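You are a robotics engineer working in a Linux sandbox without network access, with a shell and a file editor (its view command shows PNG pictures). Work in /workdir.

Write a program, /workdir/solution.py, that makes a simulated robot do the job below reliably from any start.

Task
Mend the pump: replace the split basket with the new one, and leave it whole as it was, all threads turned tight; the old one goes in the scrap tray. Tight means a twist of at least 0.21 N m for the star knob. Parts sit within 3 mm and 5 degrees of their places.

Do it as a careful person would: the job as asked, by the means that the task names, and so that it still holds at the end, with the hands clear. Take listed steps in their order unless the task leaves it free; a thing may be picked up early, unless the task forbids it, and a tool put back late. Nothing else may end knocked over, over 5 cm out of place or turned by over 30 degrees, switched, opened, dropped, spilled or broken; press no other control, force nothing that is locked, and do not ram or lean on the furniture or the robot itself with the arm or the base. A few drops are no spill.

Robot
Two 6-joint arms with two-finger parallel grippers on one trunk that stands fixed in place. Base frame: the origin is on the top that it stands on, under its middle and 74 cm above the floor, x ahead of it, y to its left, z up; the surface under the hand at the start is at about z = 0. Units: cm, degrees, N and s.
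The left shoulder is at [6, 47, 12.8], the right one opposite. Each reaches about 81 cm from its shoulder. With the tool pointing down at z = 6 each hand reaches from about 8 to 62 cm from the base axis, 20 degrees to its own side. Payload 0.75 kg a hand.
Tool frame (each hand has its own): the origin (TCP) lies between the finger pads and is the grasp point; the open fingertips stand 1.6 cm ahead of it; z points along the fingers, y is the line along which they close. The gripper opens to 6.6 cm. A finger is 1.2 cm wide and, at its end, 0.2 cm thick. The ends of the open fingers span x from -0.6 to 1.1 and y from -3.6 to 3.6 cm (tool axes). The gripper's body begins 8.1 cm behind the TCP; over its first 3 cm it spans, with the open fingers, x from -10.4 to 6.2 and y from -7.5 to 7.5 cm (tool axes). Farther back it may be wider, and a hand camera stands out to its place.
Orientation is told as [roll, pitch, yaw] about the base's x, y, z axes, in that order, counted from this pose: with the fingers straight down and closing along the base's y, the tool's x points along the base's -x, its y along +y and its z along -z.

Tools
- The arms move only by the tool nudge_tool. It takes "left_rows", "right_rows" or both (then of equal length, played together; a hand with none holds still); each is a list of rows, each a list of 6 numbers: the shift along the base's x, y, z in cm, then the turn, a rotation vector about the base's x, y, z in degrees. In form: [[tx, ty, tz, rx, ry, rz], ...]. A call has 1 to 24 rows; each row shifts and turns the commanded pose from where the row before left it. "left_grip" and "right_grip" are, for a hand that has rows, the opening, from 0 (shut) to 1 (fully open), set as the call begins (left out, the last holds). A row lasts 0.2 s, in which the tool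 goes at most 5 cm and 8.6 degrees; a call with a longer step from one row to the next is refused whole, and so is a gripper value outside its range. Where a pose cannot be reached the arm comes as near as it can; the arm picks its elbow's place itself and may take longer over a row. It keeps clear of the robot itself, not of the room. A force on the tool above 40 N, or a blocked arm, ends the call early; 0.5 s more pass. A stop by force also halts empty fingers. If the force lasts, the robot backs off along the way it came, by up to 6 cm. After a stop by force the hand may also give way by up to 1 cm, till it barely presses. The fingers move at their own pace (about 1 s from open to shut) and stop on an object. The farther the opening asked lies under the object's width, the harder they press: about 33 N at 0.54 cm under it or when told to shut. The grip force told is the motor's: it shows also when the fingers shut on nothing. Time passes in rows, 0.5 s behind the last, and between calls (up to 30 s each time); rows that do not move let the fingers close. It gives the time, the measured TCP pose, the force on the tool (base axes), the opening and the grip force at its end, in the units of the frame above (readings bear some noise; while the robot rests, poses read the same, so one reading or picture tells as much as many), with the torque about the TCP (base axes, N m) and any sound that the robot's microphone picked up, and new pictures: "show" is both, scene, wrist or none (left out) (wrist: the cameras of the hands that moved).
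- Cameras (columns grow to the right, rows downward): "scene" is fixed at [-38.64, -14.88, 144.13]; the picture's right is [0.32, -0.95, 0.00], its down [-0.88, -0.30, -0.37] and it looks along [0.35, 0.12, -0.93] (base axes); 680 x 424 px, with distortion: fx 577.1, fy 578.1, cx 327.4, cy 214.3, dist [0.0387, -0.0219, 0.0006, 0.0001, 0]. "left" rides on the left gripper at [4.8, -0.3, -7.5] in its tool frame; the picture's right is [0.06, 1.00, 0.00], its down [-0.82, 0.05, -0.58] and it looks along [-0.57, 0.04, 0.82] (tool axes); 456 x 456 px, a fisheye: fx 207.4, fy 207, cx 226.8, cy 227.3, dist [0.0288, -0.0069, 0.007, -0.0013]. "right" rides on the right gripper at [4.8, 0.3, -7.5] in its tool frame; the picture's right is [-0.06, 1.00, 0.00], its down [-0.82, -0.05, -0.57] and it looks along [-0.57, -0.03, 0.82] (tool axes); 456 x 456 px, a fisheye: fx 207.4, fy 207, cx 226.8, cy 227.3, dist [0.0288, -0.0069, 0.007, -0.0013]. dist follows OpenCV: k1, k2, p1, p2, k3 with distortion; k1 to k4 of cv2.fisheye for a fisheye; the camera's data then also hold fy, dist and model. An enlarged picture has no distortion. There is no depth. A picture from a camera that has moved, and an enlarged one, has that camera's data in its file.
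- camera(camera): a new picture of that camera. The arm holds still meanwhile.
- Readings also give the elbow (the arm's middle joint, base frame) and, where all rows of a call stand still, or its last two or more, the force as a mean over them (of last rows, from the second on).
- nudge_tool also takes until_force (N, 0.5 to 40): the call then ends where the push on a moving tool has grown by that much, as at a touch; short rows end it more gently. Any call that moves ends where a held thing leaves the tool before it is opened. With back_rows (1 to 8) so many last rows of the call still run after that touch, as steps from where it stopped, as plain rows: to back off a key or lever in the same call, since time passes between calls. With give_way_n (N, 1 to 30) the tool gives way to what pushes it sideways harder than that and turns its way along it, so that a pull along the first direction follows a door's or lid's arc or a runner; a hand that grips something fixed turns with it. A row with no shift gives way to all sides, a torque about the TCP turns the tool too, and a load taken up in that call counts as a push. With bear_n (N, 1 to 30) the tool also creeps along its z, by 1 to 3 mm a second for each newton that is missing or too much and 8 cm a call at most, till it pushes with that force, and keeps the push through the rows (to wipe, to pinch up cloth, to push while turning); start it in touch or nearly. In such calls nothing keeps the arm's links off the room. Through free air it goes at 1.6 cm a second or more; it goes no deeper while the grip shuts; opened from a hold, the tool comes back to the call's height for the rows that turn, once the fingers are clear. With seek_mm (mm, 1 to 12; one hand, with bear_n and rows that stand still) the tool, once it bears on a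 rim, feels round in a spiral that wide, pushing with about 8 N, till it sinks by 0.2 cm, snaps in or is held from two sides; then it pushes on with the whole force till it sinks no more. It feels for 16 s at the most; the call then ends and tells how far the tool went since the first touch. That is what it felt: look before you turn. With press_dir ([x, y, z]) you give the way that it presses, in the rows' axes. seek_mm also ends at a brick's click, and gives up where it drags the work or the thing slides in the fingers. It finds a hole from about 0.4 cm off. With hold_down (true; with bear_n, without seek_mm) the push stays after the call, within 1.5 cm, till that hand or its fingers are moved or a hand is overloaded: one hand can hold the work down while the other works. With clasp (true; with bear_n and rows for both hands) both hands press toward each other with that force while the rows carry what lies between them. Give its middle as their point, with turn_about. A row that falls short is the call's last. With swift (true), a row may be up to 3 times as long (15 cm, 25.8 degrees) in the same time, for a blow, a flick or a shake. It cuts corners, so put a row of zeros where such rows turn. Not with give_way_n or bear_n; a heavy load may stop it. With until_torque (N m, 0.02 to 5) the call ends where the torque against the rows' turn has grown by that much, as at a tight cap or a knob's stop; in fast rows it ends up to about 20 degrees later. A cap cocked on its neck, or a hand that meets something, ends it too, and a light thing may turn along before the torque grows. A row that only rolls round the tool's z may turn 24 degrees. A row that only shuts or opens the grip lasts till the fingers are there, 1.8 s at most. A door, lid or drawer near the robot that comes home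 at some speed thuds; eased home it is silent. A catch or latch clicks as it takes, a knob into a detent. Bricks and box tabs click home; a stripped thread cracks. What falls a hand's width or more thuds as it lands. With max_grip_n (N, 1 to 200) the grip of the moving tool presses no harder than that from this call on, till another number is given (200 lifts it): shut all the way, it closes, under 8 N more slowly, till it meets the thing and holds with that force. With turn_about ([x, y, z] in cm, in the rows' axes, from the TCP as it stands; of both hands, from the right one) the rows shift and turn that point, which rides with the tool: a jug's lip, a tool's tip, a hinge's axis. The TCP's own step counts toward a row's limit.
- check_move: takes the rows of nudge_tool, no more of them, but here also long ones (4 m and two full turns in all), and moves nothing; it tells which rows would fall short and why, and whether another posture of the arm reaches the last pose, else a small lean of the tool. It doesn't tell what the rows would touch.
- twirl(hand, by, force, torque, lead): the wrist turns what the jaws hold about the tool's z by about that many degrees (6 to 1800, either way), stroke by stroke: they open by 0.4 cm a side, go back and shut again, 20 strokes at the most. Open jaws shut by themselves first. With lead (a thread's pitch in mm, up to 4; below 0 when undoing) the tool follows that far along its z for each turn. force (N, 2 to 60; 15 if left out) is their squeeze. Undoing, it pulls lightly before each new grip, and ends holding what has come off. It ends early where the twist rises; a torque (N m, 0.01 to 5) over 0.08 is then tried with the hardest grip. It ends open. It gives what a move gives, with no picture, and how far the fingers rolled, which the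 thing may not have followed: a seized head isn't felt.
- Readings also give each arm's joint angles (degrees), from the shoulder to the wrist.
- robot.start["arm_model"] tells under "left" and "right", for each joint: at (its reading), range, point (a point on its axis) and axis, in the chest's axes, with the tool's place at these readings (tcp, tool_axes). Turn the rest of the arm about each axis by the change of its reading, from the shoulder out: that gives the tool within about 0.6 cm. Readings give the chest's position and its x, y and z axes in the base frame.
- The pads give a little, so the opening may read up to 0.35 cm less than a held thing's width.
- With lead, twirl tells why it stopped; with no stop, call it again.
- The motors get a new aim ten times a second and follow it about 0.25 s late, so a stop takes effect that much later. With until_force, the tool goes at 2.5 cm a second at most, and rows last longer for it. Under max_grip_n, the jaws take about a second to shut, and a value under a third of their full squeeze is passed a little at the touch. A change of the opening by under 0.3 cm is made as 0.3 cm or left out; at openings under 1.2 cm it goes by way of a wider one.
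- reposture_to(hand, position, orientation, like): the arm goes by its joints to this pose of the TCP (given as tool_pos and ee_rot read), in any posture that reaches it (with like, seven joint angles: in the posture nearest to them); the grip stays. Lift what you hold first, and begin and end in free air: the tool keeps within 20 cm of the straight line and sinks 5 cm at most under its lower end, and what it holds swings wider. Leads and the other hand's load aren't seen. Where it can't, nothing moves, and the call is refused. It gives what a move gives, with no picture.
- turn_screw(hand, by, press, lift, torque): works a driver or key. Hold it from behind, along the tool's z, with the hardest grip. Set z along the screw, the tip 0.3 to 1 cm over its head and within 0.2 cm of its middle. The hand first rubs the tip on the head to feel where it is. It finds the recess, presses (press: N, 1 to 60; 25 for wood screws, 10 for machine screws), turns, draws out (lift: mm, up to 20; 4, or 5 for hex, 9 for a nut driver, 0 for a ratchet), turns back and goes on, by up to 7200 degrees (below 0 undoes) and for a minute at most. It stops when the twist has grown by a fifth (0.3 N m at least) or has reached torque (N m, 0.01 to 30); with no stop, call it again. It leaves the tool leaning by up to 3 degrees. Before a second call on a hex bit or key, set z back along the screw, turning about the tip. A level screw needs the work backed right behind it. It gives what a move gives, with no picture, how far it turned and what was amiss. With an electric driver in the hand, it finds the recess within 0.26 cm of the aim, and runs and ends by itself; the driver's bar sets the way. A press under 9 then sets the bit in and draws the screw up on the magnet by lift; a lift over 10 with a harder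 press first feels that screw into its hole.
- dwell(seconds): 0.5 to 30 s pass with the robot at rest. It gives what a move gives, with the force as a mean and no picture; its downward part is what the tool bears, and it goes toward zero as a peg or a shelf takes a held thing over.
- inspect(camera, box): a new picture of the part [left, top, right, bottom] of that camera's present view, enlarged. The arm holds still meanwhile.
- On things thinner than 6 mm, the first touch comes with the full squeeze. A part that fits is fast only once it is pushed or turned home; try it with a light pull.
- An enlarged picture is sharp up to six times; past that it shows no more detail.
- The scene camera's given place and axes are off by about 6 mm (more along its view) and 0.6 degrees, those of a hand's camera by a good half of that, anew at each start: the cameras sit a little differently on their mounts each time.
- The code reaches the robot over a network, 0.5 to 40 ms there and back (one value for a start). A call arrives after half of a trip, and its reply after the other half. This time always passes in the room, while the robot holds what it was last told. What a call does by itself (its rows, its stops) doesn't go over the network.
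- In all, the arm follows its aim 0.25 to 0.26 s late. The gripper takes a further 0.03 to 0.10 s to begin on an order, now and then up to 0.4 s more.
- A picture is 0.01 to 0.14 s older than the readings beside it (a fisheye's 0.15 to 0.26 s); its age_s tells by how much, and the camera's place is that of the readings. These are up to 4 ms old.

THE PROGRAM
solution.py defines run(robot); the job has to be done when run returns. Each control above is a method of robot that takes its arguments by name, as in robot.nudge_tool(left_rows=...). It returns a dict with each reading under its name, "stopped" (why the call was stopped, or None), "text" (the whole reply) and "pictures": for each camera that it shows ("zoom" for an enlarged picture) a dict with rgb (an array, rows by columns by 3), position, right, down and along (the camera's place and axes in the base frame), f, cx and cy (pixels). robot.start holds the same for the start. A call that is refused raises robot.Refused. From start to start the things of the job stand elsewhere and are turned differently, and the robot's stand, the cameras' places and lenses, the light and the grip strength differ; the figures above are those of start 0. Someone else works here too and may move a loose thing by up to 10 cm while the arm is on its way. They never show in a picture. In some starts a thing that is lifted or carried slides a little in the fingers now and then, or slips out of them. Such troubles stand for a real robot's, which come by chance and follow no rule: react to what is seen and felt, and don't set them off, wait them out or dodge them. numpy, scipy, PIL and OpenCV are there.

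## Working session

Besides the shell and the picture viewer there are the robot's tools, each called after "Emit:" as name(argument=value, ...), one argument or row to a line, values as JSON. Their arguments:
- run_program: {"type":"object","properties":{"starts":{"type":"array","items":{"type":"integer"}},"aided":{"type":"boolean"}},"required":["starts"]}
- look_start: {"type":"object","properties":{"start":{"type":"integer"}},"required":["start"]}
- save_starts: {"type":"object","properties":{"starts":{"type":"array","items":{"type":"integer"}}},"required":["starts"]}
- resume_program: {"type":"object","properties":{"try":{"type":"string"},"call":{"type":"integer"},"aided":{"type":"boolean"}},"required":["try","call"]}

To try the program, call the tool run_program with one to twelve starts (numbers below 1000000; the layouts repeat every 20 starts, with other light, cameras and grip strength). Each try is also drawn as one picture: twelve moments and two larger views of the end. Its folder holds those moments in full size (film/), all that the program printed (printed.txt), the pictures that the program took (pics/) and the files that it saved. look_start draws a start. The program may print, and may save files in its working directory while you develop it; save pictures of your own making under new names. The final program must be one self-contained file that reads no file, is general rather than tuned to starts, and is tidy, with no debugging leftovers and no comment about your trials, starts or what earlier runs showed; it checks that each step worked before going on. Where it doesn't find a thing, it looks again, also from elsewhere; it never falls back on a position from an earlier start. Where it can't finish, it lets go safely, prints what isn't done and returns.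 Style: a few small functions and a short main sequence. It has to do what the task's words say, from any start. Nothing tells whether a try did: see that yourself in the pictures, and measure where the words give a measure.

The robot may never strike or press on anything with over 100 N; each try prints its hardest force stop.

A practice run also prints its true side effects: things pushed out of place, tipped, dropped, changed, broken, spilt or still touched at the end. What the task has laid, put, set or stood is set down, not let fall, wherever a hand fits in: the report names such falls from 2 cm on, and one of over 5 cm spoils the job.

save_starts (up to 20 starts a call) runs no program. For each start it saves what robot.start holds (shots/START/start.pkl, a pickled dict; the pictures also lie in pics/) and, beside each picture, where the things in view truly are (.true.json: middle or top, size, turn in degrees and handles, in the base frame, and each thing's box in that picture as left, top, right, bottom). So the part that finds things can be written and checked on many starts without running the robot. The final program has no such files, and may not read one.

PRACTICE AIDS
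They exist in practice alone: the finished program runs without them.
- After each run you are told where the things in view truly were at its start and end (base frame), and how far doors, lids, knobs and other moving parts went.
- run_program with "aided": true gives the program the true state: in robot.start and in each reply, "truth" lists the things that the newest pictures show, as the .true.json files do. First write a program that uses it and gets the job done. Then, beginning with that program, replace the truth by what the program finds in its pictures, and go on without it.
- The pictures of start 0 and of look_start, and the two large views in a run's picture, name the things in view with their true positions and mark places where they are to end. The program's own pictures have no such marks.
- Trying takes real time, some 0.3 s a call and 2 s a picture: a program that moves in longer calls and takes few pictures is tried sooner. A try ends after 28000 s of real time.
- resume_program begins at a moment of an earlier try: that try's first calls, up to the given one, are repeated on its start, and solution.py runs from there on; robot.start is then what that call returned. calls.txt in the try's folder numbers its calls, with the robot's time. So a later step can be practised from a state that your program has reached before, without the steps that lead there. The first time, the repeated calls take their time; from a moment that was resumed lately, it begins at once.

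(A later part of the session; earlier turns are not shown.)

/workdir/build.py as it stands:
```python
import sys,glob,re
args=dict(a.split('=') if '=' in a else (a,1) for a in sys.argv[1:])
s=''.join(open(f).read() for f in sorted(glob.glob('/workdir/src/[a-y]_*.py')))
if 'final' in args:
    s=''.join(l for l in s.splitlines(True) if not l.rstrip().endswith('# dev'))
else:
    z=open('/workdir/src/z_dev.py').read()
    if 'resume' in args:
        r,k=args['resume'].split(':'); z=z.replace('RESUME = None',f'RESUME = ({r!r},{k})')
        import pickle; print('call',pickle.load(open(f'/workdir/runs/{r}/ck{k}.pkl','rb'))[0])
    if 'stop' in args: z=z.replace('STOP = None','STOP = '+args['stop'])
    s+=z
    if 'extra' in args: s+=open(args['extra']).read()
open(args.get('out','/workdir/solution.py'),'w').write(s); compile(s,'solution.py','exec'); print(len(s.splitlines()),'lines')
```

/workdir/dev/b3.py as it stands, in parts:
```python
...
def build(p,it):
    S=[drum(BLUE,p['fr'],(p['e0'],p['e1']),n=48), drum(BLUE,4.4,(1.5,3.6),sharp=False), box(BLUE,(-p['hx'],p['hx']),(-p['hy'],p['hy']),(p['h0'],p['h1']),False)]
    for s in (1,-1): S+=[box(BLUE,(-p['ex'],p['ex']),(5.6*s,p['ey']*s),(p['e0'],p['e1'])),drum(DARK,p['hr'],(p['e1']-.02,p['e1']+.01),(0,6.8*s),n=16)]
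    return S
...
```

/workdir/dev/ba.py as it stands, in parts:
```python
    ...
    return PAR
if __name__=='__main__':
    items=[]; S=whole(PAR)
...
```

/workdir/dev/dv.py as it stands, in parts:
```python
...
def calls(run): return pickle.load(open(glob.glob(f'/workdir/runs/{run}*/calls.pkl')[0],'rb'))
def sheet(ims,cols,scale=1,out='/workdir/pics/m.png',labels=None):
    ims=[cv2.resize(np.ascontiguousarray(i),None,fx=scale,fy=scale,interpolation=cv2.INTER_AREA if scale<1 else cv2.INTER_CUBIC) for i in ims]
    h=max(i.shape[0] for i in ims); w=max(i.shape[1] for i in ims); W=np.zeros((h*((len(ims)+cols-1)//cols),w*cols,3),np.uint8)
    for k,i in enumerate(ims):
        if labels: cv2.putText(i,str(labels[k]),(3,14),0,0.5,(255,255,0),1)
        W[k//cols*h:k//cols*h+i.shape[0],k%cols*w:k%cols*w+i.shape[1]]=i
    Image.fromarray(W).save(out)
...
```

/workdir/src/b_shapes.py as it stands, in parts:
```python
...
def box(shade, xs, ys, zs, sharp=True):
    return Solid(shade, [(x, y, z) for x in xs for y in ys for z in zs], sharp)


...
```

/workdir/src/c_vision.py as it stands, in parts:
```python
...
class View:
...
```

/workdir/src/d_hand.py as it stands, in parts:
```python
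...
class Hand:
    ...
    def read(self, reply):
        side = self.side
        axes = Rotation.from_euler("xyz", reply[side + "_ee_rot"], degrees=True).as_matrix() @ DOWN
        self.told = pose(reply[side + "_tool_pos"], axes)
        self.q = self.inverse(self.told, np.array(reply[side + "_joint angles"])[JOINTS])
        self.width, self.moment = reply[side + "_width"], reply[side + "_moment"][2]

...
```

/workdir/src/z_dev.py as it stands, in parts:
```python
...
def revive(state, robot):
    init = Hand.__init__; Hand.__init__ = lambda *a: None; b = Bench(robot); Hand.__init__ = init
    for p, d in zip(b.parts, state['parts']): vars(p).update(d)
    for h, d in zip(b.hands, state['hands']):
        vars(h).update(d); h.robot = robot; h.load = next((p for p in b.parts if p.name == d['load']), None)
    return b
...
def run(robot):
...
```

```bash
cd /workdir; cat runs/021_start5/log.txt | cut -c1-170; echo; awk '/STEP 1/,/STEP 2/' runs/021_start1/log.txt | cut -c1-150 | awk 'NR<32 || NR>75'; awk '/STEP 3/,/STEP 7/' runs/021_start1/log.txt | cut -c1-170
```

```text
   0   0.0 === STEP 0 find the things
   2   2.0 calibrate left
   2   2.0   find_pump left
   5   6.2     see_pump -> True q0.94 pic0 tool (-6.20 29.64 32.99 y7 t2.7)
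   8  12.1   see_pump -> True q0.96 pic1 tool (-2.66 6.60 22.91 y-0 t0.6)
  12  17.1   see_pump -> True q0.94 pic2 tool (-0.87 8.13 23.33 y50 t0.9)
  16  23.9   see_pump -> False q0.48 pic3 tool (-0.63 8.32 21.71 y-70 t1.3)
  20  29.9   see_pump -> True q0.98 pic4 tool (-0.78 8.07 22.41 y25 t0.5)
  24  35.2   see_pump -> True q0.75 pic5 tool (-0.47 8.10 22.55 y-35 t0.5)
  28  40.8   see_pump -> False q0.56 pic6 tool (-0.62 8.51 21.95 y-110 t1.3)
  28  40.8   FAILED calibrate the left hand cannot be calibrated

  49  70.4 === STEP 1 take off the left star knob
  49  70.4 free_place left left star knob
  52  72.1   handy -> (5.60 26.40 0.00 y-90 t0.0) 
  52  72.1 transfer left left star knob
  52  72.1   take left left star knob
  52  72.1     approach left left star knob (-0.00 0.00 3.80 y0 t0.0)
  53  72.1       handy -> (17.94 6.38 13.30 y-179 t0.0) 
  57  80.9       see_pump -> True q0.95 pic13 tool (-0.01 6.93 20.96 y180 t0.2)
  57  80.9       measure left left star knob -> (17.90 6.36 13.27 y-179 t0.1) 0.94 pic13 d [ 0.03  0.01 -0.03  0.1   0.01 -0.21]
  58  82.3     settle ->  e [-0.09 -0.03  0.29 -0.38  0.02 -0.19]
  60  83.9     settle ->  e [ 0.03  0.08 -0.1   0.01  0.14 -0.09]
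  61  85.1     close_on ->  w 2.81 (0.10 6.84 16.94 y180 t0.1)
  61  85.1     unscrew left left star knob (17.92 6.37 17.10 y-179 t0.0)
  62  87.2       roll ->  by 180 q6 73 M -0.15
  63  88.0       shift -> -0.00 
  64  88.7       shift -> 0.00 
  66  92.0       roll ->  by -180 q6 -105 M 0.08
  67  92.7       settle ->  e [ 0.03 -0.03  0.12  0.05 -0.28 -1.17]
  68  93.8       close_on ->  w 2.81 (0.08 6.82 17.37 y179 t0.5)
  68  93.8          TRUE star knob [16.0, 5.8, 15.1] foot 13.3 yaw 89.0 tilt 0
  69  96.0       roll ->  by 180 q6 72 M -0.10
  70  96.8       shift -> 0.01 
  71  97.5       shift -> -0.01 
  73 100.6       roll ->  by -180 q6 -107 M 0.12
  73 100.6       settle ->  e [ 0.18  0.   -0.2   0.23 -0.17  0.77]
  74 101.8       close_on ->  w 2.81 (0.15 6.80 17.00 y179 t0.3)
  74 101.8          TRUE star knob [16.0, 5.8, 15.2] foot 13.4 yaw -91.0 tilt 0
  75 103.9       roll ->  by 180 q6 72 M -0.12
  76 104.6       shift -> 0.00 
  77 105.4       shift -> 0.00 
  79 108.6       roll ->  by -180 q6 -107 M 0.07
 120 160.9          TRUE star knob [16.0, 5.8, 15.5] foot 13.7 yaw 86.0 tilt 0
 121 163.2       roll ->  by 180 q6 70 M -0.14
 122 164.0       shift -> 0.01 
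 123 164.7       shift -> -0.01 
 125 167.9       roll ->  by -180 q6 -109 M 0.11
 125 167.9       settle ->  e [-0.13 -0.03 -0.12 -0.21  0.31  0.65]
 126 169.0       close_on ->  w 2.81 (-0.11 6.83 17.46 y177 t0.4)
 126 169.0          TRUE star knob [16.0, 5.8, 15.6] foot 13.8 yaw -94.0 tilt 0
 127 171.1       roll ->  by 180 q6 70 M -0.12
 128 171.9       shift -> 0.01 
 129 172.6       shift -> -0.01 
 131 175.7       roll ->  by -180 q6 -109 M 0.12
 131 175.7       settle ->  e [-0.1   0.02 -0.16 -0.4   0.31  0.68]
 132 176.8       close_on ->  w 2.81 (-0.05 6.84 17.48 y177 t0.3)
 132 176.8          TRUE star knob [16.0, 5.8, 15.6] foot 13.8 yaw 86.0 tilt 0
 133 179.0       roll ->  by 180 q6 70 M -0.13
 134 179.7       shift -> -0.00 
 135 180.5       shift -> 0.00 
 137 183.5       roll ->  by -180 q6 -108 M 0.11
 137 183.5       settle ->  e [-0.09 -0.03 -0.24 -0.45  0.22  1.32]
 138 184.7       close_on ->  w 2.81 (-0.12 6.85 17.49 y177 t0.4)
 138 184.7          TRUE star knob [16.0, 5.8, 15.7] foot 13.9 yaw -94.0 tilt 0
 139 186.8       roll ->  by 180 q6 70 M -0.09
 140 187.6       shift -> 0.71 
 141 188.3     shift -> 3.43 
 143 189.9     measure left left star knob -> (17.81 6.11 21.25 y-3 t1.5) 0.80 pic14 d [-0.11 -0.01  0.19 -0.02  0.61 -0.34]
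 143 189.9     see_load -> True off [ 0.07 -0.01 -0.19  0.02  0.61  0.34]
 143 189.9        TRUE star knob [16.0, 5.6, 23.1] foot 21.2 yaw 86.0 tilt 2
 143 189.9   stand left (5.60 26.40 0.00 y-90 t0.0)
 146 196.4     measure left left star knob -> (5.67 26.72 4.64 y-90 t1.2) 0.72 pic15 d [ 0.03  0.01 -0.07  0.03  0.42 -0.08]
 146 196.4     see_load -> True off [ 0.02  0.   -0.12 -0.01  1.03  0.42]
 146 196.4        TRUE star knob [4.1, 26.2, 6.6] foot 4.8 yaw -2.0 tilt 1
 147 197.5     settle ->  e [-0.05 -0.06  0.1   0.04 -0.25 -0.3 ]
 148 198.2     shift -> -0.54 
 149 199.0     shift -> -0.48 
 150 199.7     shift -> -0.38 
 151 200.5     shift -> -0.03 
 151 200.5     sink -> -0.13 e [-0.12  0.04 -0.13 -0.15 -0.2  -0.5 ] F [1.4, 8.9, 35.0]
 151 200.5        TRUE star knob [3.8, 25.9, 1.8] foot 0.0 yaw -2.0 tilt 0
 151 200.5     let_go left
 152 201.2       shift -> -0.01 
 154 203.3       shift -> 4.74 
 155 204.0     measure left left star knob -> (5.43 26.30 -0.18 y-91 t0.2) 0.73 pic16 d [ 0.13 -0.06 -0.05 -0.03  0.2  -0.83]
 155 204.0      TRUE star knob [3.9, 25.8, 1.8] foot 0.0 yaw -2.0 tilt 0
 155 204.0 === STEP 2 take off the right star knob
 269 343.3 === STEP 3 take off the lid
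 269 343.3 free_place right lid
 277 353.9   handy -> (-6.40 -27.60 0.00 y120 t0.0) 
 277 353.9 transfer right lid
 277 353.9   take right lid
 277 353.9     approach right lid (-0.00 0.00 5.35 y0 t0.0)
 278 353.9       handy -> (14.89 -0.65 11.80 y1 t0.0) 
 281 358.4       see_pump -> True q0.93 pic24 tool (0.10 0.00 20.76 y-0 t0.8)
 281 358.4       measure right lid -> (14.89 -0.67 11.81 y1 t0.1) 1.00 pic24 d [ 0.    0.01  0.01 -0.06 -0.07 -0.04]
 282 359.5     settle ->  e [ 0.11 -0.05  0.01 -0.08 -0.1  -0.09]
 286 362.6     settle ->  e [ 0.01  0.09 -0.02  0.22  0.    0.09]
 287 363.8     close_on ->  w 1.31 (0.14 0.07 17.13 y0 t0.3)
 287 363.8        TRUE strainer lid [16.0, -0.9, 14.4] foot 11.8 yaw -90.0 tilt 0
 288 364.5     shift -> 2.71 
 290 366.2     measure right lid -> (15.07 -0.38 19.10 y1 t0.7) 0.95 pic25 d [-0.13 -0.   -0.01 -0.03  0.67 -0.1 ]
 290 366.2     see_load -> True off [ 0.06 -0.    0.01  0.03  0.67  0.1 ]
 290 366.2        TRUE strainer lid [16.2, -0.6, 21.7] foot 19.0 yaw -90.0 tilt 1
 290 366.2   stand right (-6.40 -27.60 0.00 y120 t0.0)
 293 372.9     measure right lid -> (-6.28 -27.86 4.80 y120 t1.1) 0.90 pic26 d [ 0.    0.   -0.   -0.02  0.06 -0.04]
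 293 372.9     see_load -> True off [0.05 0.   0.01 0.05 0.73 0.14]
 293 372.9        TRUE strainer lid [-5.5, -27.9, 7.5] foot 4.8 yaw 30.0 tilt 0; split basket [16.0, -1.0, 10.7] foot 6.7 yaw -90.0 tilt 0
 294 373.9     settle ->  e [-0.09 -0.    0.02  0.26  0.11  0.15]
 295 374.7     shift -> -0.54 
 296 375.4     shift -> -0.58 
 297 376.2     shift -> -0.18 
 297 376.2     sink -> -0.09 e [-0.05  0.14 -0.09  0.51  0.3  -0.13] F [2.2, -2.9, 17.3]
 297 376.2        TRUE strainer lid [-5.7, -27.5, 2.6] foot 0.0 yaw 29.0 tilt 0
 297 376.2     let_go right
 298 376.9       shift -> 0.06 
 300 379.0       shift -> 4.86 
 301 379.7     measure right lid -> (-6.44 -27.73 -0.09 y120 t0.5) 0.95 pic27 d [-0.29  0.13  0.   -0.34  1.02 -0.37]
 301 379.7      TRUE strainer lid [-5.7, -27.8, 2.6] foot 0.0 yaw 29.0 tilt 0
 301 379.7 === STEP 4 scrap the split basket
 301 379.7 transfer right split basket
 301 379.7   take right split basket
 301 379.7     approach right split basket (-0.00 0.00 7.20 y0 t0.0)
 302 379.7       handy -> (14.89 -0.68 6.70 y76 t0.0) 
 306 386.7       see_pump -> True q0.93 pic28 tool (-0.16 -0.08 17.58 y75 t0.3)
 306 386.7       measure right split basket -> (14.88 -0.74 6.91 y76 t0.6) 0.80 pic28 d [-0.03  0.    0.21 -0.   -0.62  0.  ]
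 307 387.7     settle ->  e [-0.1  -0.02 -0.04  0.05 -0.2   0.02]
 314 392.9     settle ->  e [ 0.01 -0.06  0.14  0.04  0.11  0.12]
 315 394.0     close_on ->  w 1.63 (-0.16 0.02 14.07 y75 t0.0)
 315 394.0        TRUE split basket [15.8, -0.9, 10.7] foot 6.7 yaw -90.0 tilt 0
 316 395.1     shift -> 7.46 
 318 396.6     measure right split basket -> (14.67 -0.67 18.08 y76 t0.7) 0.73 pic29 d [ 0.    0.    0.   -0.04 -0.18 -0.01]
 318 396.6     see_load -> True off [ 0.02  0.01 -0.    0.04 -0.18  0.01]
 318 396.6        TRUE split basket [15.8, -0.9, 21.9] foot 17.9 yaw -90.0 tilt 1
 318 396.6   scrap right
 319 396.6     handy -> (20.70 -27.86 0.40 y45 t0.0) 
 322 402.2     measure right scrap tray -> (20.82 -27.95 0.11 y66 t0.2) 0.93 pic30 d [-0.04 -0.14 -0.27  0.1  -0.21 -0.07]
 322 402.2     stand right (20.70 -27.86 0.40 y45 t0.0)
 324 403.8       measure right split basket -> (20.70 -27.93 5.39 y45 t0.3) 0.74 pic31 d [ 0.    0.03 -0.01  0.23 -0.02 -0.02]
 324 403.8       see_load -> True off [ 0.02  0.01  0.   -0.18 -0.2   0.03]
 324 403.8          TRUE split basket [21.5, -28.2, 9.1] foot 5.1 yaw -121.0 tilt 1
 325 404.7       settle ->  e [-0.1  -0.08  0.22  0.15 -0.17 -0.06]
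 326 405.5       shift -> -0.46 
 327 406.2       shift -> -0.56 
 328 407.0       shift -> -0.14 
 328 407.0       sink -> 0.25 e [-0.04 -0.04  0.25  0.33 -0.42 -0.13] F [-1.1, -2.3, 20.2]
 328 407.0          TRUE split basket [21.4, -28.2, 4.4] foot 0.4 yaw -121.0 tilt 0
 328 407.0       let_go right
 329 407.8         shift -> 0.12 
 331 409.9         shift -> 4.74 
 332 410.6       measure right split basket -> (20.65 -27.76 0.71 y45 t1.0) 0.90 pic32 d [ 0.02  0.12  0.06  0.32 -0.41  0.02]
 332 410.6        TRUE scrap tray [21.5, -28.3, 1.4] foot 0.0 yaw -115.0 tilt 0
 332 410.6 === STEP 5 fit the new basket
 335 415.1 transfer left new basket
 335 415.1   take left new basket
 335 415.1     approach left new basket (0.63 0.00 7.17 y0 t5.0)
 336 415.1       handy -> (17.29 20.40 0.46 y-76 t0.0) 
 339 419.9       measure left new basket -> (17.34 20.65 0.19 y-76 t0.4) 0.99 pic33 d [-0.23  0.11 -0.28  0.19 -0.32  0.  ]
 340 421.1     settle ->  e [ 0.11 -0.11  0.2   0.12 -0.   -0.09]
 341 421.9     settle ->  e [ 0.04 -0.04 -0.02 -0.16  0.1   0.21]
 342 423.0     close_on ->  w 1.63 (-0.31 20.98 7.29 y-77 t5.3)
 343 423.9     shift -> 2.93 
 345 426.4     measure left new basket -> (17.38 20.30 17.40 y-76 t0.1) 0.85 pic34 d [-0.22  0.04  0.05  0.19  0.3  -0.04]
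 345 426.4     see_load -> True off [ 0.18  0.01 -0.07 -0.18  0.3   0.06]
 345 426.4        TRUE new basket [15.8, 19.6, 21.3] foot 17.3 yaw -2.0 tilt 0
 345 426.4   install left
 345 426.4     lower_into_seat left
 346 426.4       handy -> (18.06 -0.43 6.70 y-74 t0.0) 
 349 430.1       see_pump -> True q0.96 pic35 tool (-0.05 -0.30 24.23 y-75 t5.3)
 349 430.1       measure left new basket -> (17.99 -0.70 17.07 y-74 t0.3) 0.87 pic35 d [ 0.01  0.   -0.01  0.02 -0.33  0.02]
 349 430.1       see_load -> True off [ 0.21  0.01 -0.06 -0.21 -0.04  0.05]
 349 430.1          TRUE new basket [15.9, -1.2, 20.9] foot 16.9 yaw 0.0 tilt 0
 351 432.1       settle ->  e [ 0.04  0.06 -0.07 -0.23 -0.27  0.14]
 352 432.8       see_pump -> True q0.98 pic36 tool (0.07 -0.17 20.60 y-75 t5.3)
 352 432.8       measure left new basket -> (18.16 -0.60 13.44 y-74 t0.4) 0.86 pic36 d [-0.01  0.01  0.01  0.11  0.06  0.1 ]
 352 432.8       see_load -> True off [ 0.21  0.01 -0.07 -0.32  0.02 -0.05]
 352 432.8          TRUE new basket [16.1, -1.1, 17.3] foot 13.3 yaw 0.0 tilt 0
 359 438.4       settle ->  e [-0.08 -0.09  0.13 -0.49  0.22 -0.04]
 360 439.1       see_pump -> True q0.94 pic37 tool (-0.06 -0.29 15.49 y-75 t5.3)
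 360 439.1       measure left new basket -> (17.97 -0.74 8.35 y-74 t0.4) 0.89 pic37 d [-0.02 -0.    0.01  0.03  0.23  0.02]
 360 439.1       see_load -> True off [ 0.2   0.   -0.08 -0.36  0.25 -0.07]
 360 439.1          TRUE new basket [15.9, -1.2, 12.2] foot 8.2 yaw 0.0 tilt 0
 361 440.1       settle ->  e [ 0.04  0.05 -0.04 -0.01 -0.15 -0.09]
 362 440.9       shift -> -0.60 
 363 441.6       shift -> -0.32 
 364 442.3       shift -> -0.23 
 364 442.3       sink -> 0.32 e [ 0.08  0.13  0.32 -0.29 -0.4   0.36] F [1.1, -2.6, 4.3]
 364 442.3          TRUE new basket [16.1, -1.0, 10.8] foot 6.8 yaw 0.0 tilt 0
 364 442.3       FAILED lower_into_seat the new basket does not go into its seat
 364 442.3     FAILED install the new basket does not go into its seat
 365 443.7   install left
 365 443.7     lower_into_seat left
 366 443.7       handy -> (18.11 -0.63 6.70 y-74 t0.0) 
 368 445.2       see_pump -> True q0.96 pic38 tool (-0.04 -0.23 24.41 y-75 t5.2)
 368 445.2       measure left new basket -> (18.05 -0.78 17.25 y-74 t0.3) 0.86 pic38 d [ 0.03 -0.01 -0.02 -0.08 -0.25 -0.  ]
 368 445.2       see_load -> True off [ 0.21  0.   -0.06 -0.28  0.   -0.07]
 368 445.2          TRUE new basket [15.9, -1.1, 21.1] foot 17.1 yaw 0.0 tilt 0
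 372 448.7       settle ->  e [-0.02  0.05 -0.    0.16  0.14  0.12]
 373 449.4       see_pump -> True q0.98 pic39 tool (0.02 -0.16 20.69 y-75 t4.9)
 373 449.4       measure left new basket -> (18.12 -0.68 13.54 y-74 t0.2) 0.87 pic39 d [-0.01  0.    0.01  0.01  0.05 -0.  ]
 373 449.4       see_load -> True off [ 0.21  0.   -0.06 -0.29  0.06 -0.07]
 373 449.4          TRUE new basket [16.0, -1.1, 17.4] foot 13.3 yaw 0.0 tilt 0
 374 450.6       settle ->  e [-0.   -0.04  0.12 -0.34 -0.12 -0.36]
 375 451.3       see_pump -> True q0.94 pic40 tool (0.05 -0.26 15.30 y-76 t5.4)
 375 451.3       measure left new basket -> (18.19 -0.87 8.15 y-74 t0.3) 0.90 pic40 d [-0.   -0.    0.01  0.01  0.05 -0.04]
 375 451.3       see_load -> True off [ 0.2  -0.   -0.07 -0.3   0.11 -0.02]
 375 451.3          TRUE new basket [16.0, -1.2, 12.0] foot 8.0 yaw 0.0 tilt 0
 375 451.3       settle ->  e [-0.   -0.06 -0.05 -0.32 -0.09 -0.45]
 376 452.3       shift -> -0.62 
 377 453.1       shift -> -0.58 
 378 453.8       shift -> -0.08 
 378 453.8       sink -> 0.17 e [ 0.03  0.2   0.17 -0.37 -0.29 -0.51] F [2.3, -8.8, 8.1]
 378 453.8          TRUE new basket [16.1, -0.9, 10.7] foot 6.7 yaw 0.0 tilt 0
 378 453.8     let_go left
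 379 454.5       shift -> 0.01 
 381 456.6       shift -> 5.09 
 381 456.6     check_seat left new basket
 382 457.3       see_pump -> True q0.97 pic41 tool (0.09 -0.13 19.33 y-75 t5.6)
 382 457.3       measure left new basket -> (18.20 -0.63 6.88 y-75 t0.8) 0.84 pic41 d [-0.14  0.06  0.18 -0.01 -0.8  -0.3 ]
 382 457.3      TRUE new basket [16.0, -0.8, 10.7] foot 6.7 yaw 0.0 tilt 0
 382 457.3 === STEP 6 fit the lid
 385 463.0 transfer right lid
 385 463.0   take right lid
 385 463.0     approach right lid (-0.00 0.00 5.35 y0 t0.0)
 386 463.0       handy -> (-6.44 -27.73 -0.09 y120 t0.0) 
 389 469.6       measure right lid -> (-6.49 -27.75 -0.06 y119 t0.2) 0.96 pic42 d [ 0.    0.06  0.03 -0.18  0.13 -0.08]
 390 470.6     settle ->  e [-0.05 -0.07  0.06  0.43  0.3  -0.14]
 392 472.1     settle ->  e [ 0.03  0.09  0.01  0.17  0.17 -0.36]
 393 473.2     close_on ->  w 1.31 (-21.68 -26.69 5.27 y118 t0.4)
 393 473.2        TRUE strainer lid [-5.6, -27.8, 2.6] foot 0.0 yaw 29.0 tilt 0
 394 474.2     shift -> 2.95 
 396 476.9     measure right lid -> (-6.87 -27.24 19.21 y120 t0.4) 0.97 pic43 d [-0.1  -0.    0.02 -0.13  0.72  0.23]
 396 476.9     see_load -> True off [ 0.03  0.01 -0.02  0.13  0.72 -0.23]
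 396 476.9        TRUE strainer lid [-5.9, -27.3, 21.9] foot 19.3 yaw 29.0 tilt 0
 396 476.9   install right
 396 476.9     lower_into_seat right
 397 476.9       handy -> (14.89 -0.70 11.80 y1 t0.0) 
 400 482.7       see_pump -> True q0.97 pic44 tool (-0.18 0.18 21.62 y-0 t0.6)
 400 482.7       measure right lid -> (14.64 -0.56 16.29 y1 t0.6) 0.94 pic44 d [-0.01 -0.    0.01 -0.    0.16 -0.03]
 400 482.7       see_load -> True off [ 0.03  0.01 -0.03  0.14  0.88 -0.2 ]
 400 482.7          TRUE strainer lid [15.8, -0.8, 18.9] foot 16.2 yaw -90.0 tilt 1
 402 484.5       settle ->  e [ 0.01 -0.    0.06  0.2   0.01  0.1 ]
 403 485.2       see_pump -> True q0.91 pic45 tool (0.02 -0.04 19.53 y-0 t0.9)
 403 485.2       measure right lid -> (14.87 -0.73 14.21 y1 t0.1) 0.97 pic45 d [-0.    0.   -0.    0.01  0.11 -0.  ]
 403 485.2       see_load -> True off [ 0.02  0.01 -0.03  0.13  1.   -0.2 ]
 403 485.2          TRUE strainer lid [16.0, -1.1, 16.8] foot 14.2 yaw -90.0 tilt 0
 403 485.2       settle ->  e [-0.   -0.02  0.06  0.09  0.12  0.2 ]
 404 486.2       shift -> -0.53 
 405 486.9       shift -> -0.45 
 406 487.7       shift -> -0.40 
 407 488.4       shift -> -0.43 
 408 489.2       shift -> -0.54 
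 409 489.9       shift -> -0.01 
 409 489.9       sink -> 0.05 e [-0.04 -0.15  0.05  1.5  -0.08  0.27] F [2.6, 11.6, 8.3]
 409 489.9          TRUE strainer lid [16.0, -1.1, 14.5] foot 11.8 yaw -90.0 tilt 1
 409 489.9     let_go right
 410 490.6       shift -> 0.10 
 412 492.5       shift -> 5.14 
 412 492.5     check_seat right lid
 413 493.2       see_pump -> True q0.93 pic46 tool (-0.01 -0.28 22.51 y-0 t1.8)
 413 493.2       measure right lid -> (14.87 -0.77 11.77 y1 t0.2) 1.00 pic46 d [-0.01 -0.03 -0.03 -0.16 -0.15 -0.01]
 413 493.2      TRUE strainer lid [15.9, -1.1, 14.4] foot 11.8 yaw -90.0 tilt 0
 413 493.2 === STEP 7 fit the left star knob
```

```bash
cd /workdir; awk '/STEP 7/,/STEP 8/' runs/021_start1/log.txt | grep -v "measure\|handy\|let_go\|install left"| cut -c1-150 | head -150; tail -32 runs/021_start1/log.txt | cut -c1-150
```

```text
 413 493.2 === STEP 7 fit the left star knob
 416 499.0 transfer left left star knob
 416 499.0   take left left star knob
 416 499.0     approach left left star knob (-0.00 0.00 3.80 y0 t0.0)
 421 506.5     settle ->  e [-0.14  0.08  0.1  -0.09  0.32  0.27]
 423 507.9     settle ->  e [-0.05 -0.06 -0.16 -0.29 -0.03  0.03]
 424 509.1     close_on ->  w 2.81 (-12.32 26.65 3.74 y-92 t0.4)
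 424 509.1        TRUE star knob [3.8, 25.8, 1.8] foot 0.0 yaw -2.0 tilt 1
 425 509.8     shift -> 2.88 
 427 512.5     see_load -> True off [ 0.08 -0.01 -0.19 -0.15  0.49  0.17]
 427 512.5        TRUE star knob [4.0, 25.5, 22.8] foot 21.0 yaw -1.0 tilt 1
 427 512.5     lower_into_seat left 0.60
 431 517.9       see_pump -> True q0.89 pic49 tool (0.18 6.75 21.56 y1 t0.6)
 431 517.9       see_load -> True off [ 0.13 -0.   -0.26 -0.24  1.27  0.14]
 431 517.9          TRUE star knob [16.0, 5.8, 19.8] foot 17.9 yaw 91.0 tilt 2
 433 520.0       settle ->  e [ 0.05  0.09  0.1  -0.13 -0.26 -0.04]
 434 520.7       see_pump -> True q0.86 pic50 tool (0.18 6.83 18.40 y0 t1.6)
 434 520.7       see_load -> True off [ 0.13 -0.01 -0.27 -0.36  1.14  0.18]
 434 520.7          TRUE star knob [16.1, 5.8, 16.6] foot 14.8 yaw 90.0 tilt 1
 434 520.7       settle ->  e [ 0.04  0.03  0.07  0.01 -0.4  -0.13]
 435 521.9       shift -> -0.37 
 436 522.6       shift -> -0.02 
 436 522.6       sink -> 0.57 e [ 0.   -0.03  0.57 -0.27 -0.4  -0.48] F [-0.4, -1.4, 15.3]
 436 522.6          TRUE star knob [16.0, 5.7, 16.3] foot 14.4 yaw 90.0 tilt 1
 436 522.6       FAILED lower_into_seat the left star knob does not go into its seat
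 436 522.6     FAILED install the left star knob does not go into its seat
 437 523.8     lower_into_seat left 0.60
 440 525.3       see_pump -> True q0.93 pic51 tool (0.04 6.81 21.09 y0 t1.1)
 440 525.3       see_load -> True off [ 0.13 -0.01 -0.26 -0.41  1.09  0.23]
 440 525.3          TRUE star knob [15.9, 5.8, 19.3] foot 17.5 yaw 90.0 tilt 1
 442 527.2       settle ->  e [ 0.07 -0.06  0.05 -0.36 -0.27 -0.07]
 443 527.9       see_pump -> True q0.87 pic52 tool (0.30 6.73 18.48 y0 t1.8)
 443 527.9       see_load -> True off [ 0.12 -0.   -0.25 -0.45  1.13  0.35]
 443 527.9          TRUE star knob [16.2, 5.7, 16.7] foot 14.9 yaw 90.0 tilt 1
 444 529.2       settle ->  e [-0.03  0.08 -0.03  0.38  0.26  0.15]
 445 529.9       shift -> -0.30 
 446 530.6       shift -> -0.01 
 446 530.6       sink -> 0.56 e [-0.06 -0.04  0.56 -0.52  0.16  0.09] F [-0.6, -1.1, 11.2]
 446 530.6          TRUE star knob [15.9, 5.7, 16.3] foot 14.4 yaw 90.0 tilt 1
 446 530.6       FAILED lower_into_seat the left star knob does not go into its seat
 446 530.6     FAILED install the left star knob does not go into its seat
 447 531.8     lower_into_seat left 0.60
 450 533.3       see_pump -> True q0.94 pic53 tool (0.32 6.72 21.21 y1 t1.3)
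 450 533.3       see_load -> True off [ 0.14 -0.01 -0.26 -0.36  0.93  0.21]
 450 533.3          TRUE star knob [16.2, 5.7, 19.5] foot 17.6 yaw 91.0 tilt 2
 453 535.9       settle ->  e [-0.    0.05  0.12 -0.39  0.12 -0.34]
 454 536.7       see_pump -> True q0.85 pic54 tool (0.18 6.85 18.45 y-0 t1.1)
 454 536.7       see_load -> True off [ 0.13 -0.   -0.25 -0.4   1.09  0.18]
 454 536.7          TRUE star knob [16.0, 5.8, 16.7] foot 14.9 yaw 90.0 tilt 1
 454 536.7       settle ->  e [ 0.05  0.05  0.1  -0.32  0.29 -0.25]
 455 537.9       shift -> -0.35 
 456 538.6       shift -> -0.08 
 456 538.6       sink -> 0.57 e [ 0.09  0.01  0.57 -0.72  0.09 -0.31] F [-0.6, -2.8, 14.2]
 456 538.6          TRUE star knob [16.1, 5.7, 16.3] foot 14.4 yaw 90.0 tilt 1
 456 538.6       FAILED lower_into_seat the left star knob does not go into its seat
 456 538.6     FAILED install the left star knob does not go into its seat
 457 539.7     lower_into_seat left 0.60
 460 541.3       see_pump -> True q0.92 pic55 tool (0.31 6.81 21.29 y-0 t1.0)
 460 541.3       see_load -> True off [ 0.14 -0.01 -0.27 -0.41  1.04  0.27]
 460 541.3          TRUE star knob [16.2, 5.8, 19.5] foot 17.7 yaw 90.0 tilt 1
 467 546.9       settle ->  e [ 0.    0.08 -0.02  0.23 -0.04  0.01]
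 468 547.6       see_pump -> True q0.88 pic56 tool (0.15 6.88 18.31 y0 t1.1)
 468 547.6       see_load -> True off [ 0.14 -0.01 -0.28 -0.45  1.12  0.13]
 468 547.6          TRUE star knob [16.0, 5.8, 16.6] foot 14.7 yaw 90.0 tilt 1
 468 547.6       settle ->  e [ 0.    0.07 -0.01  0.23  0.04  0.14]
 469 548.7       shift -> -0.62 
 470 549.5       shift -> -0.24 
 470 549.5       sink -> 0.03 e [ 0.    0.08  0.03 -0.08 -0.05  0.13] F [1.4, -4.3, 6.1]
 470 549.5          TRUE star knob [16.0, 5.8, 15.7] foot 13.9 yaw 90.0 tilt 0
 470 549.5     screw_on left left star knob
 471 550.2       shift -> -0.00 
 472 552.4       roll ->  by -180 q6 -104 M 0.09
 473 553.2       shift -> 0.39 
 473 553.2       FAILED screw_on the left star knob did not catch its thread
 473 553.2     FAILED install the left star knob did not catch its thread
 474 554.3     lower_into_seat left 0.60
 479 562.9       see_pump -> True q0.91 pic57 tool (0.10 7.01 20.83 y1 t1.1)
 479 562.9       see_load -> True off [ 0.11  0.01 -0.22 -0.37  1.26  0.24]
 479 562.9          TRUE star knob [16.0, 6.0, 19.1] foot 17.2 yaw 91.0 tilt 1
 484 567.1       settle ->  e [-0.05  0.03 -0.12  0.27 -0.02  0.06]
 485 567.8       see_pump -> True q0.87 pic58 tool (0.04 6.80 18.28 y0 t1.3)
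 485 567.8       see_load -> True off [ 0.11 -0.   -0.2  -0.41  1.17  0.34]
 485 567.8          TRUE star knob [15.9, 5.7, 16.5] foot 14.7 yaw 90.0 tilt 0
 485 567.8       settle ->  e [-0.07 -0.   -0.13  0.32 -0.12  0.  ]
 486 568.9       shift -> -0.35 
 487 569.7       shift -> -0.46 
 488 570.4       shift -> 0.00 
 488 570.4       sink -> -0.04 e [-0.    0.06 -0.04  0.03  0.08  0.  ] F [1.3, -0.4, 15.9]
 488 570.4          TRUE star knob [16.0, 5.8, 15.7] foot 13.9 yaw 90.0 tilt 0
 488 570.4     screw_on left left star knob
 489 571.2       shift -> -0.00 
 490 573.3       roll ->  by -180 q6 -105 M 0.15
 491 574.0       shift -> -0.00 
 492 574.8       shift -> 0.00 
 494 577.8       roll ->  by 180 q6 74 M -0.12
 495 578.6       settle ->  e [ 0.   -0.04  0.07  0.07  0.41  0.12]
 496 579.7       close_on ->  w 2.81 (0.17 6.84 17.53 y1 t0.8)
 496 579.7          TRUE star knob [16.0, 5.8, 15.7] foot 13.9 yaw -89.0 tilt 0
 497 583.8       roll ->  by -180 q6 -104 M 0.19
 499 586.9       roll ->  by 180 q6 75 M -0.09
 500 587.6       settle ->  e [ 0.06  0.01  0.02 -0.15 -0.35  0.57]
 501 588.8       close_on ->  w 2.81 (0.14 6.87 17.27 y3 t1.5)
 501 588.8          TRUE star knob [16.0, 5.8, 15.6] foot 13.8 yaw 91.0 tilt 0
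 502 592.5       roll ->  by -180 q6 -102 M 0.17
 504 595.6       roll ->  by 180 q6 76 M -0.09
 505 596.3       settle ->  e [-0.02  0.12 -0.09  0.27  0.13  0.69]
 506 598.0       close_on ->  w 2.81 (0.11 6.85 17.29 y5 t0.8)
 506 598.0          TRUE star knob [16.0, 5.8, 15.6] foot 13.8 yaw -87.0 tilt 0
 507 602.1       roll ->  by -180 q6 -100 M 0.17
 509 605.4       roll ->  by 180 q6 78 M -0.10
 510 606.1       settle ->  e [ 0.17 -0.02  0.02 -0.23 -0.17  0.92]
 511 607.2       close_on ->  w 2.83 (0.28 6.89 17.28 y7 t1.3)
 511 607.2          TRUE star knob [16.0, 5.8, 15.5] foot 13.7 yaw 94.0 tilt 0
 512 611.0       roll ->  by -180 q6 -99 M 0.14
 514 614.0       roll ->  by 180 q6 80 M -0.09
 514 614.0       settle ->  e [-0.13  0.05  0.03 -0.36 -0.31 -1.43]
 515 615.2       close_on ->  w 2.81 (-0.01 6.87 17.25 y6 t1.6)
 515 615.2          TRUE star knob [16.0, 5.8, 15.5] foot 13.7 yaw -84.0 tilt 0
 516 618.5       roll ->  by -180 q6 -98 M 0.18
 518 621.6       roll ->  by 180 q6 80 M -0.10
 519 622.3       settle ->  e [ 0.07  0.    0.14 -0.32 -0.06  0.3 ]
 520 623.5       close_on ->  w 2.81 (0.14 6.86 17.29 y8 t1.0)
 520 623.5          TRUE star knob [16.0, 5.8, 15.4] foot 13.6 yaw 98.0 tilt 0
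 521 626.8       roll ->  by -180 q6 -97 M 0.15
 523 630.0       roll ->  by 180 q6 82 M -0.09
 523 630.0       settle ->  e [ 0.15 -0.08  0.24 -0.26  0.06 -0.78]
 524 631.1       close_on ->  w 2.81 (0.29 6.87 17.34 y9 t1.0)
 524 631.1          TRUE star knob [16.0, 5.8, 15.4] foot 13.5 yaw -82.0 tilt 0
 525 634.8       roll ->  by -180 q6 -97 M 0.17
 527 637.9       roll ->  by 180 q6 82 M -0.07
 527 637.9       settle ->  e [ 0.09 -0.16  0.24 -0.25  0.25 -1.41]
 528 639.0       close_on ->  w 2.81 (0.18 6.86 17.31 y8 t0.7)
 528 639.0          TRUE star knob [16.0, 5.8, 15.3] foot 13.5 yaw 99.0 tilt 0
 529 642.5       roll ->  by -180 q6 -97 M 0.17
 531 645.5       roll ->  by 180 q6 82 M -0.11
 532 646.3       settle ->  e [ 0.1   0.09 -0.06 -0.06  0.13  0.41]
 533 647.4       close_on ->  w 2.81 (0.22 6.91 16.97 y10 t1.3)
 533 647.4          TRUE star knob [16.0, 5.8, 15.3] foot 13.5 yaw -81.0 tilt 0
 534 655.0       roll ->  by -180 q6 -95 M 0.19
 536 658.0       roll ->  by 180 q6 83 M -0.08
 536 658.0       settle ->  e [-0.01  0.17 -0.01  0.01 -0.17 -1.4 ]
 537 659.9       close_on ->  w 2.81 (0.13 6.90 16.97 y10 t1.6)
 537 659.9          TRUE star knob [16.0, 5.8, 15.2] foot 13.4 yaw 100.0 tilt 0
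 538 667.4       roll ->  by -180 q6 -96 M 0.13
 540 670.5       roll ->  by 180 q6 83 M -0.09
 543 672.7       settle ->  e [ 0.14  0.08 -0.09  0.33 -0.07  0.29]
 544 673.8       close_on ->  w 2.81 (-0.01 6.87 16.73 y10 t1.0)
 544 673.8          TRUE strainer lid [15.9, -1.0, 14.4] foot 11.8 yaw -90.0 tilt 0; star knob [16.0, 5.8, 15.2] foot 13.4 yaw -80.0 tilt 0
 545 679.0       roll ->  by -180 q6 -96 M 0.19
 547 682.3       roll ->  by 180 q6 84 M -0.11
 629 795.0       roll ->  by -180 q6 66 M 0.14
 631 798.0       roll ->  by 180 q6 -113 M -0.05
 634 800.3       settle ->  e [-0.01 -0.14 -0.1  -0.26  0.07 -0.51]
 635 801.4       close_on ->  w 2.81 (-0.30 -6.86 17.08 y-170 t1.3)
 635 801.4          TRUE star knob [16.0, -7.8, 15.3] foot 13.5 yaw -140.0 tilt 0
 636 806.5       roll ->  by -180 q6 66 M 0.12
 638 809.6       roll ->  by 180 q6 -113 M -0.09
 638 809.6       settle ->  e [-0.2   0.   -0.02 -0.24  0.38 -0.56]
 639 810.7       close_on ->  w 2.81 (-0.37 -6.85 17.05 y-170 t1.3)
 639 810.7          TRUE star knob [16.0, -7.8, 15.2] foot 13.4 yaw 40.0 tilt 0
 640 817.9       roll ->  by -180 q6 66 M 0.15
 642 820.9       roll ->  by 180 q6 -113 M -0.10
 642 820.9       settle ->  e [-0.13  0.02 -0.   -0.25  0.37 -1.26]
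 643 822.1       close_on ->  w 2.81 (-0.30 -6.83 17.04 y-170 t1.2)
 643 822.1          TRUE star knob [16.0, -7.8, 15.2] foot 13.4 yaw -140.0 tilt 0
 644 829.6       roll ->  by -180 q6 66 M 0.20
 646 832.8       roll ->  by 180 q6 -113 M -0.08
 646 832.8       settle ->  e [-0.13  0.04  0.04 -0.32  0.26 -0.84]
 647 833.9       close_on ->  w 2.81 (-0.29 -6.83 16.99 y-170 t1.1)
 647 833.9          TRUE star knob [16.0, -7.8, 15.1] foot 13.3 yaw 40.0 tilt 0
 648 835.2       !! stopped stopped in row 3 (right hand): the torque grew by the amount asked; the commanded pose is now the measured one
 648 835.2       roll ->  by -180 q6 -98 M -0.33
 649 835.9       roll ->  by -4 q6 -96 M 0.36
 650 836.7       roll ->  by -4 q6 -92 M 0.49
 651 837.4       roll ->  by -4 q6 -89 M 0.51
 651 837.4     let_go right
 652 838.1       shift -> -0.00 
 654 840.0       shift -> 4.81 
 654 840.0     check_seat right right star knob
 655 840.7       see_pump -> True q0.73 pic64 tool (-0.28 -6.58 22.08 y164 t1.1)
 655 840.7       measure right right star knob -> (14.95 -7.54 13.27 y165 t0.0) 0.95 pic64 d [ 0.01 -0.01 -0.03 -0.02 -0.03 -0.51]
 655 840.7      TRUE star knob [16.0, -7.8, 15.1] foot 13.3 yaw 15.0 tilt 0
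```

```bash
cd /workdir; cat > dev/v.py <<'E'
import sys, pickle, glob, subprocess
from PIL import Image
subprocess.run([sys.executable,'/workdir/build.py','out=/workdir/dev/cur.py'],capture_output=True)
exec(open('/workdir/dev/cur.py').read())
def pics(run): return pickle.load(open(f'/workdir/runs/{run}/pics.pkl','rb'))
def calls(run): return pickle.load(open(f'/workdir/runs/{run}/calls.pkl','rb'))
def sheet(ims,cols,out='/workdir/pics/m.png',labels=None):
    ims=[np.ascontiguousarray(i) for i in ims]
    h=max(i.shape[0] for i in ims); w=max(i.shape[1] for i in ims); W=np.zeros((h*((len(ims)+cols-1)//cols),w*cols,3),np.uint8)
    for k,i in enumerate(ims):
        if labels: cv2.putText(i,str(labels[k]),(3,14),0,0.5,(255,255,0),1)
        W[k//cols*h:k//cols*h+i.shape[0],k%cols*w:k%cols*w+i.shape[1]]=i
    Image.fromarray(W).save(out)
def draw(p,fits=None,scale=1,box=None):
    im=cv2.resize(p['pic']['rgb'],None,fx=scale,fy=scale,interpolation=cv2.INTER_CUBIC)
    for f in (p['fits'] if fits is None else fits):
        for u,g in zip(f.get('uv',[]),f.get('good',[])):
            cv2.circle(im,tuple(np.round(((u+.5)*scale-.5)*16).astype(int)),12,(0,255,0) if g else (255,0,255),-1,cv2.LINE_AA,4)
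    if box: im=im[int(box[1]*scale):int(box[3]*scale),int(box[0]*scale):int(box[2]*scale)]
    return im
def state(p):
    b=revive(p['state'],None); D['bench']=b; h=b.hands[p['side']=='right']; return b,h,View(p['pic'])
if __name__=='__main__' and sys.argv[0].endswith('v.py'):
    # v.py cols scale box|- run:n,n,n ...
    cols,scale=int(sys.argv[1]),float(sys.argv[2]); bx=None if sys.argv[3]=='-' else [int(x) for x in sys.argv[3].split(',')]
    ims=[];lab=[]
    for a in sys.argv[4:]:
        r,ns=a.split(':'); P=pics(r)
        for n in ns.split(','):
            raw=n.endswith('r'); p=P[int(n.rstrip('r'))]; F=p['fits'] if len(p['fits'])<4 else [max(p['fits'],key=lambda f:f['share'])]
            ims.append(draw(p,[] if raw else F,scale,bx)); lab.append(f"{r[-7:]}:{n} "+' '.join('%.2f'%f['share'] for f in F))
    sheet(ims,cols,labels=lab)
E
python3 dev/v.py 3 1.15 - 021_start5:1,2,3,4,5,6; grep -n "STEP 2" -A6 runs/021_start9/log.txt | cut -c1-150;  grep -n "STEP 8" -A8 runs/021_start9/log.txt | cut -c1-200
```

```text
140: 149 191.1 === STEP 2 take off the right star knob
141- 149 191.1 free_place left right star knob
142- 154 198.0   handy -> (20.40 23.20 0.00 y30 t0.0) 
143- 154 198.0 transfer left right star knob
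144- 154 198.0   take left right star knob
145- 154 198.0     approach left right star knob (-0.00 0.00 3.80 y0 t0.0)
146- 155 198.0       handy -> (24.67 1.60 13.30 y179 t0.0) 
539: 473 601.3 === STEP 8 fit the right star knob
540- 473 601.3 transfer left right star knob
541- 473 601.3   take left right star knob
542- 473 601.3     approach left right star knob (-0.00 0.00 3.80 y0 t0.0)
543- 473 601.3       FAILED handy the left hand cannot get at the right star knob's place
544- 473 601.3       FAILED approach the left hand cannot get at the right star knob's place
545- 473 601.3     FAILED take the left hand cannot get at the right star knob's place
546- 475 603.3   take left right star knob
547- 475 603.3     approach left right star knob (-0.00 0.00 3.80 y0 t0.0)
```

View /workdir/pics/m.png

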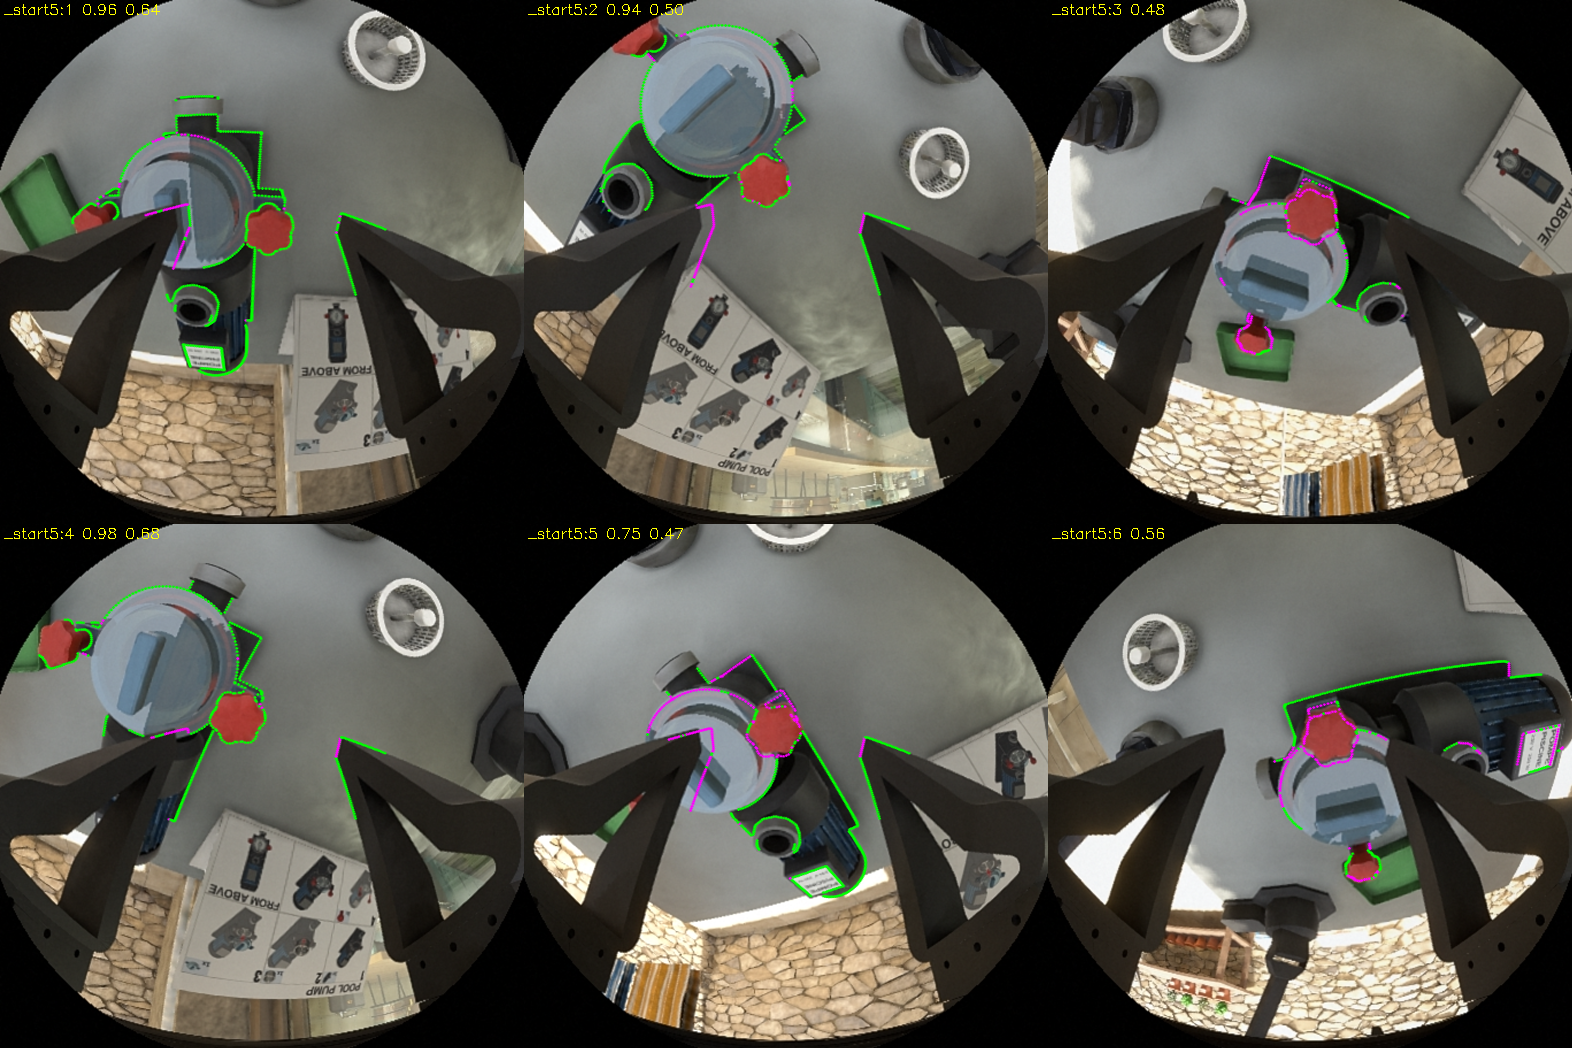

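```bash
cd /workdir; python3 dev/v.py 4 2.4 150,90,310,290 021_start1:14,15,16,50,50r,58,31,37,41,47,29,64
```

```text
(no output)
```

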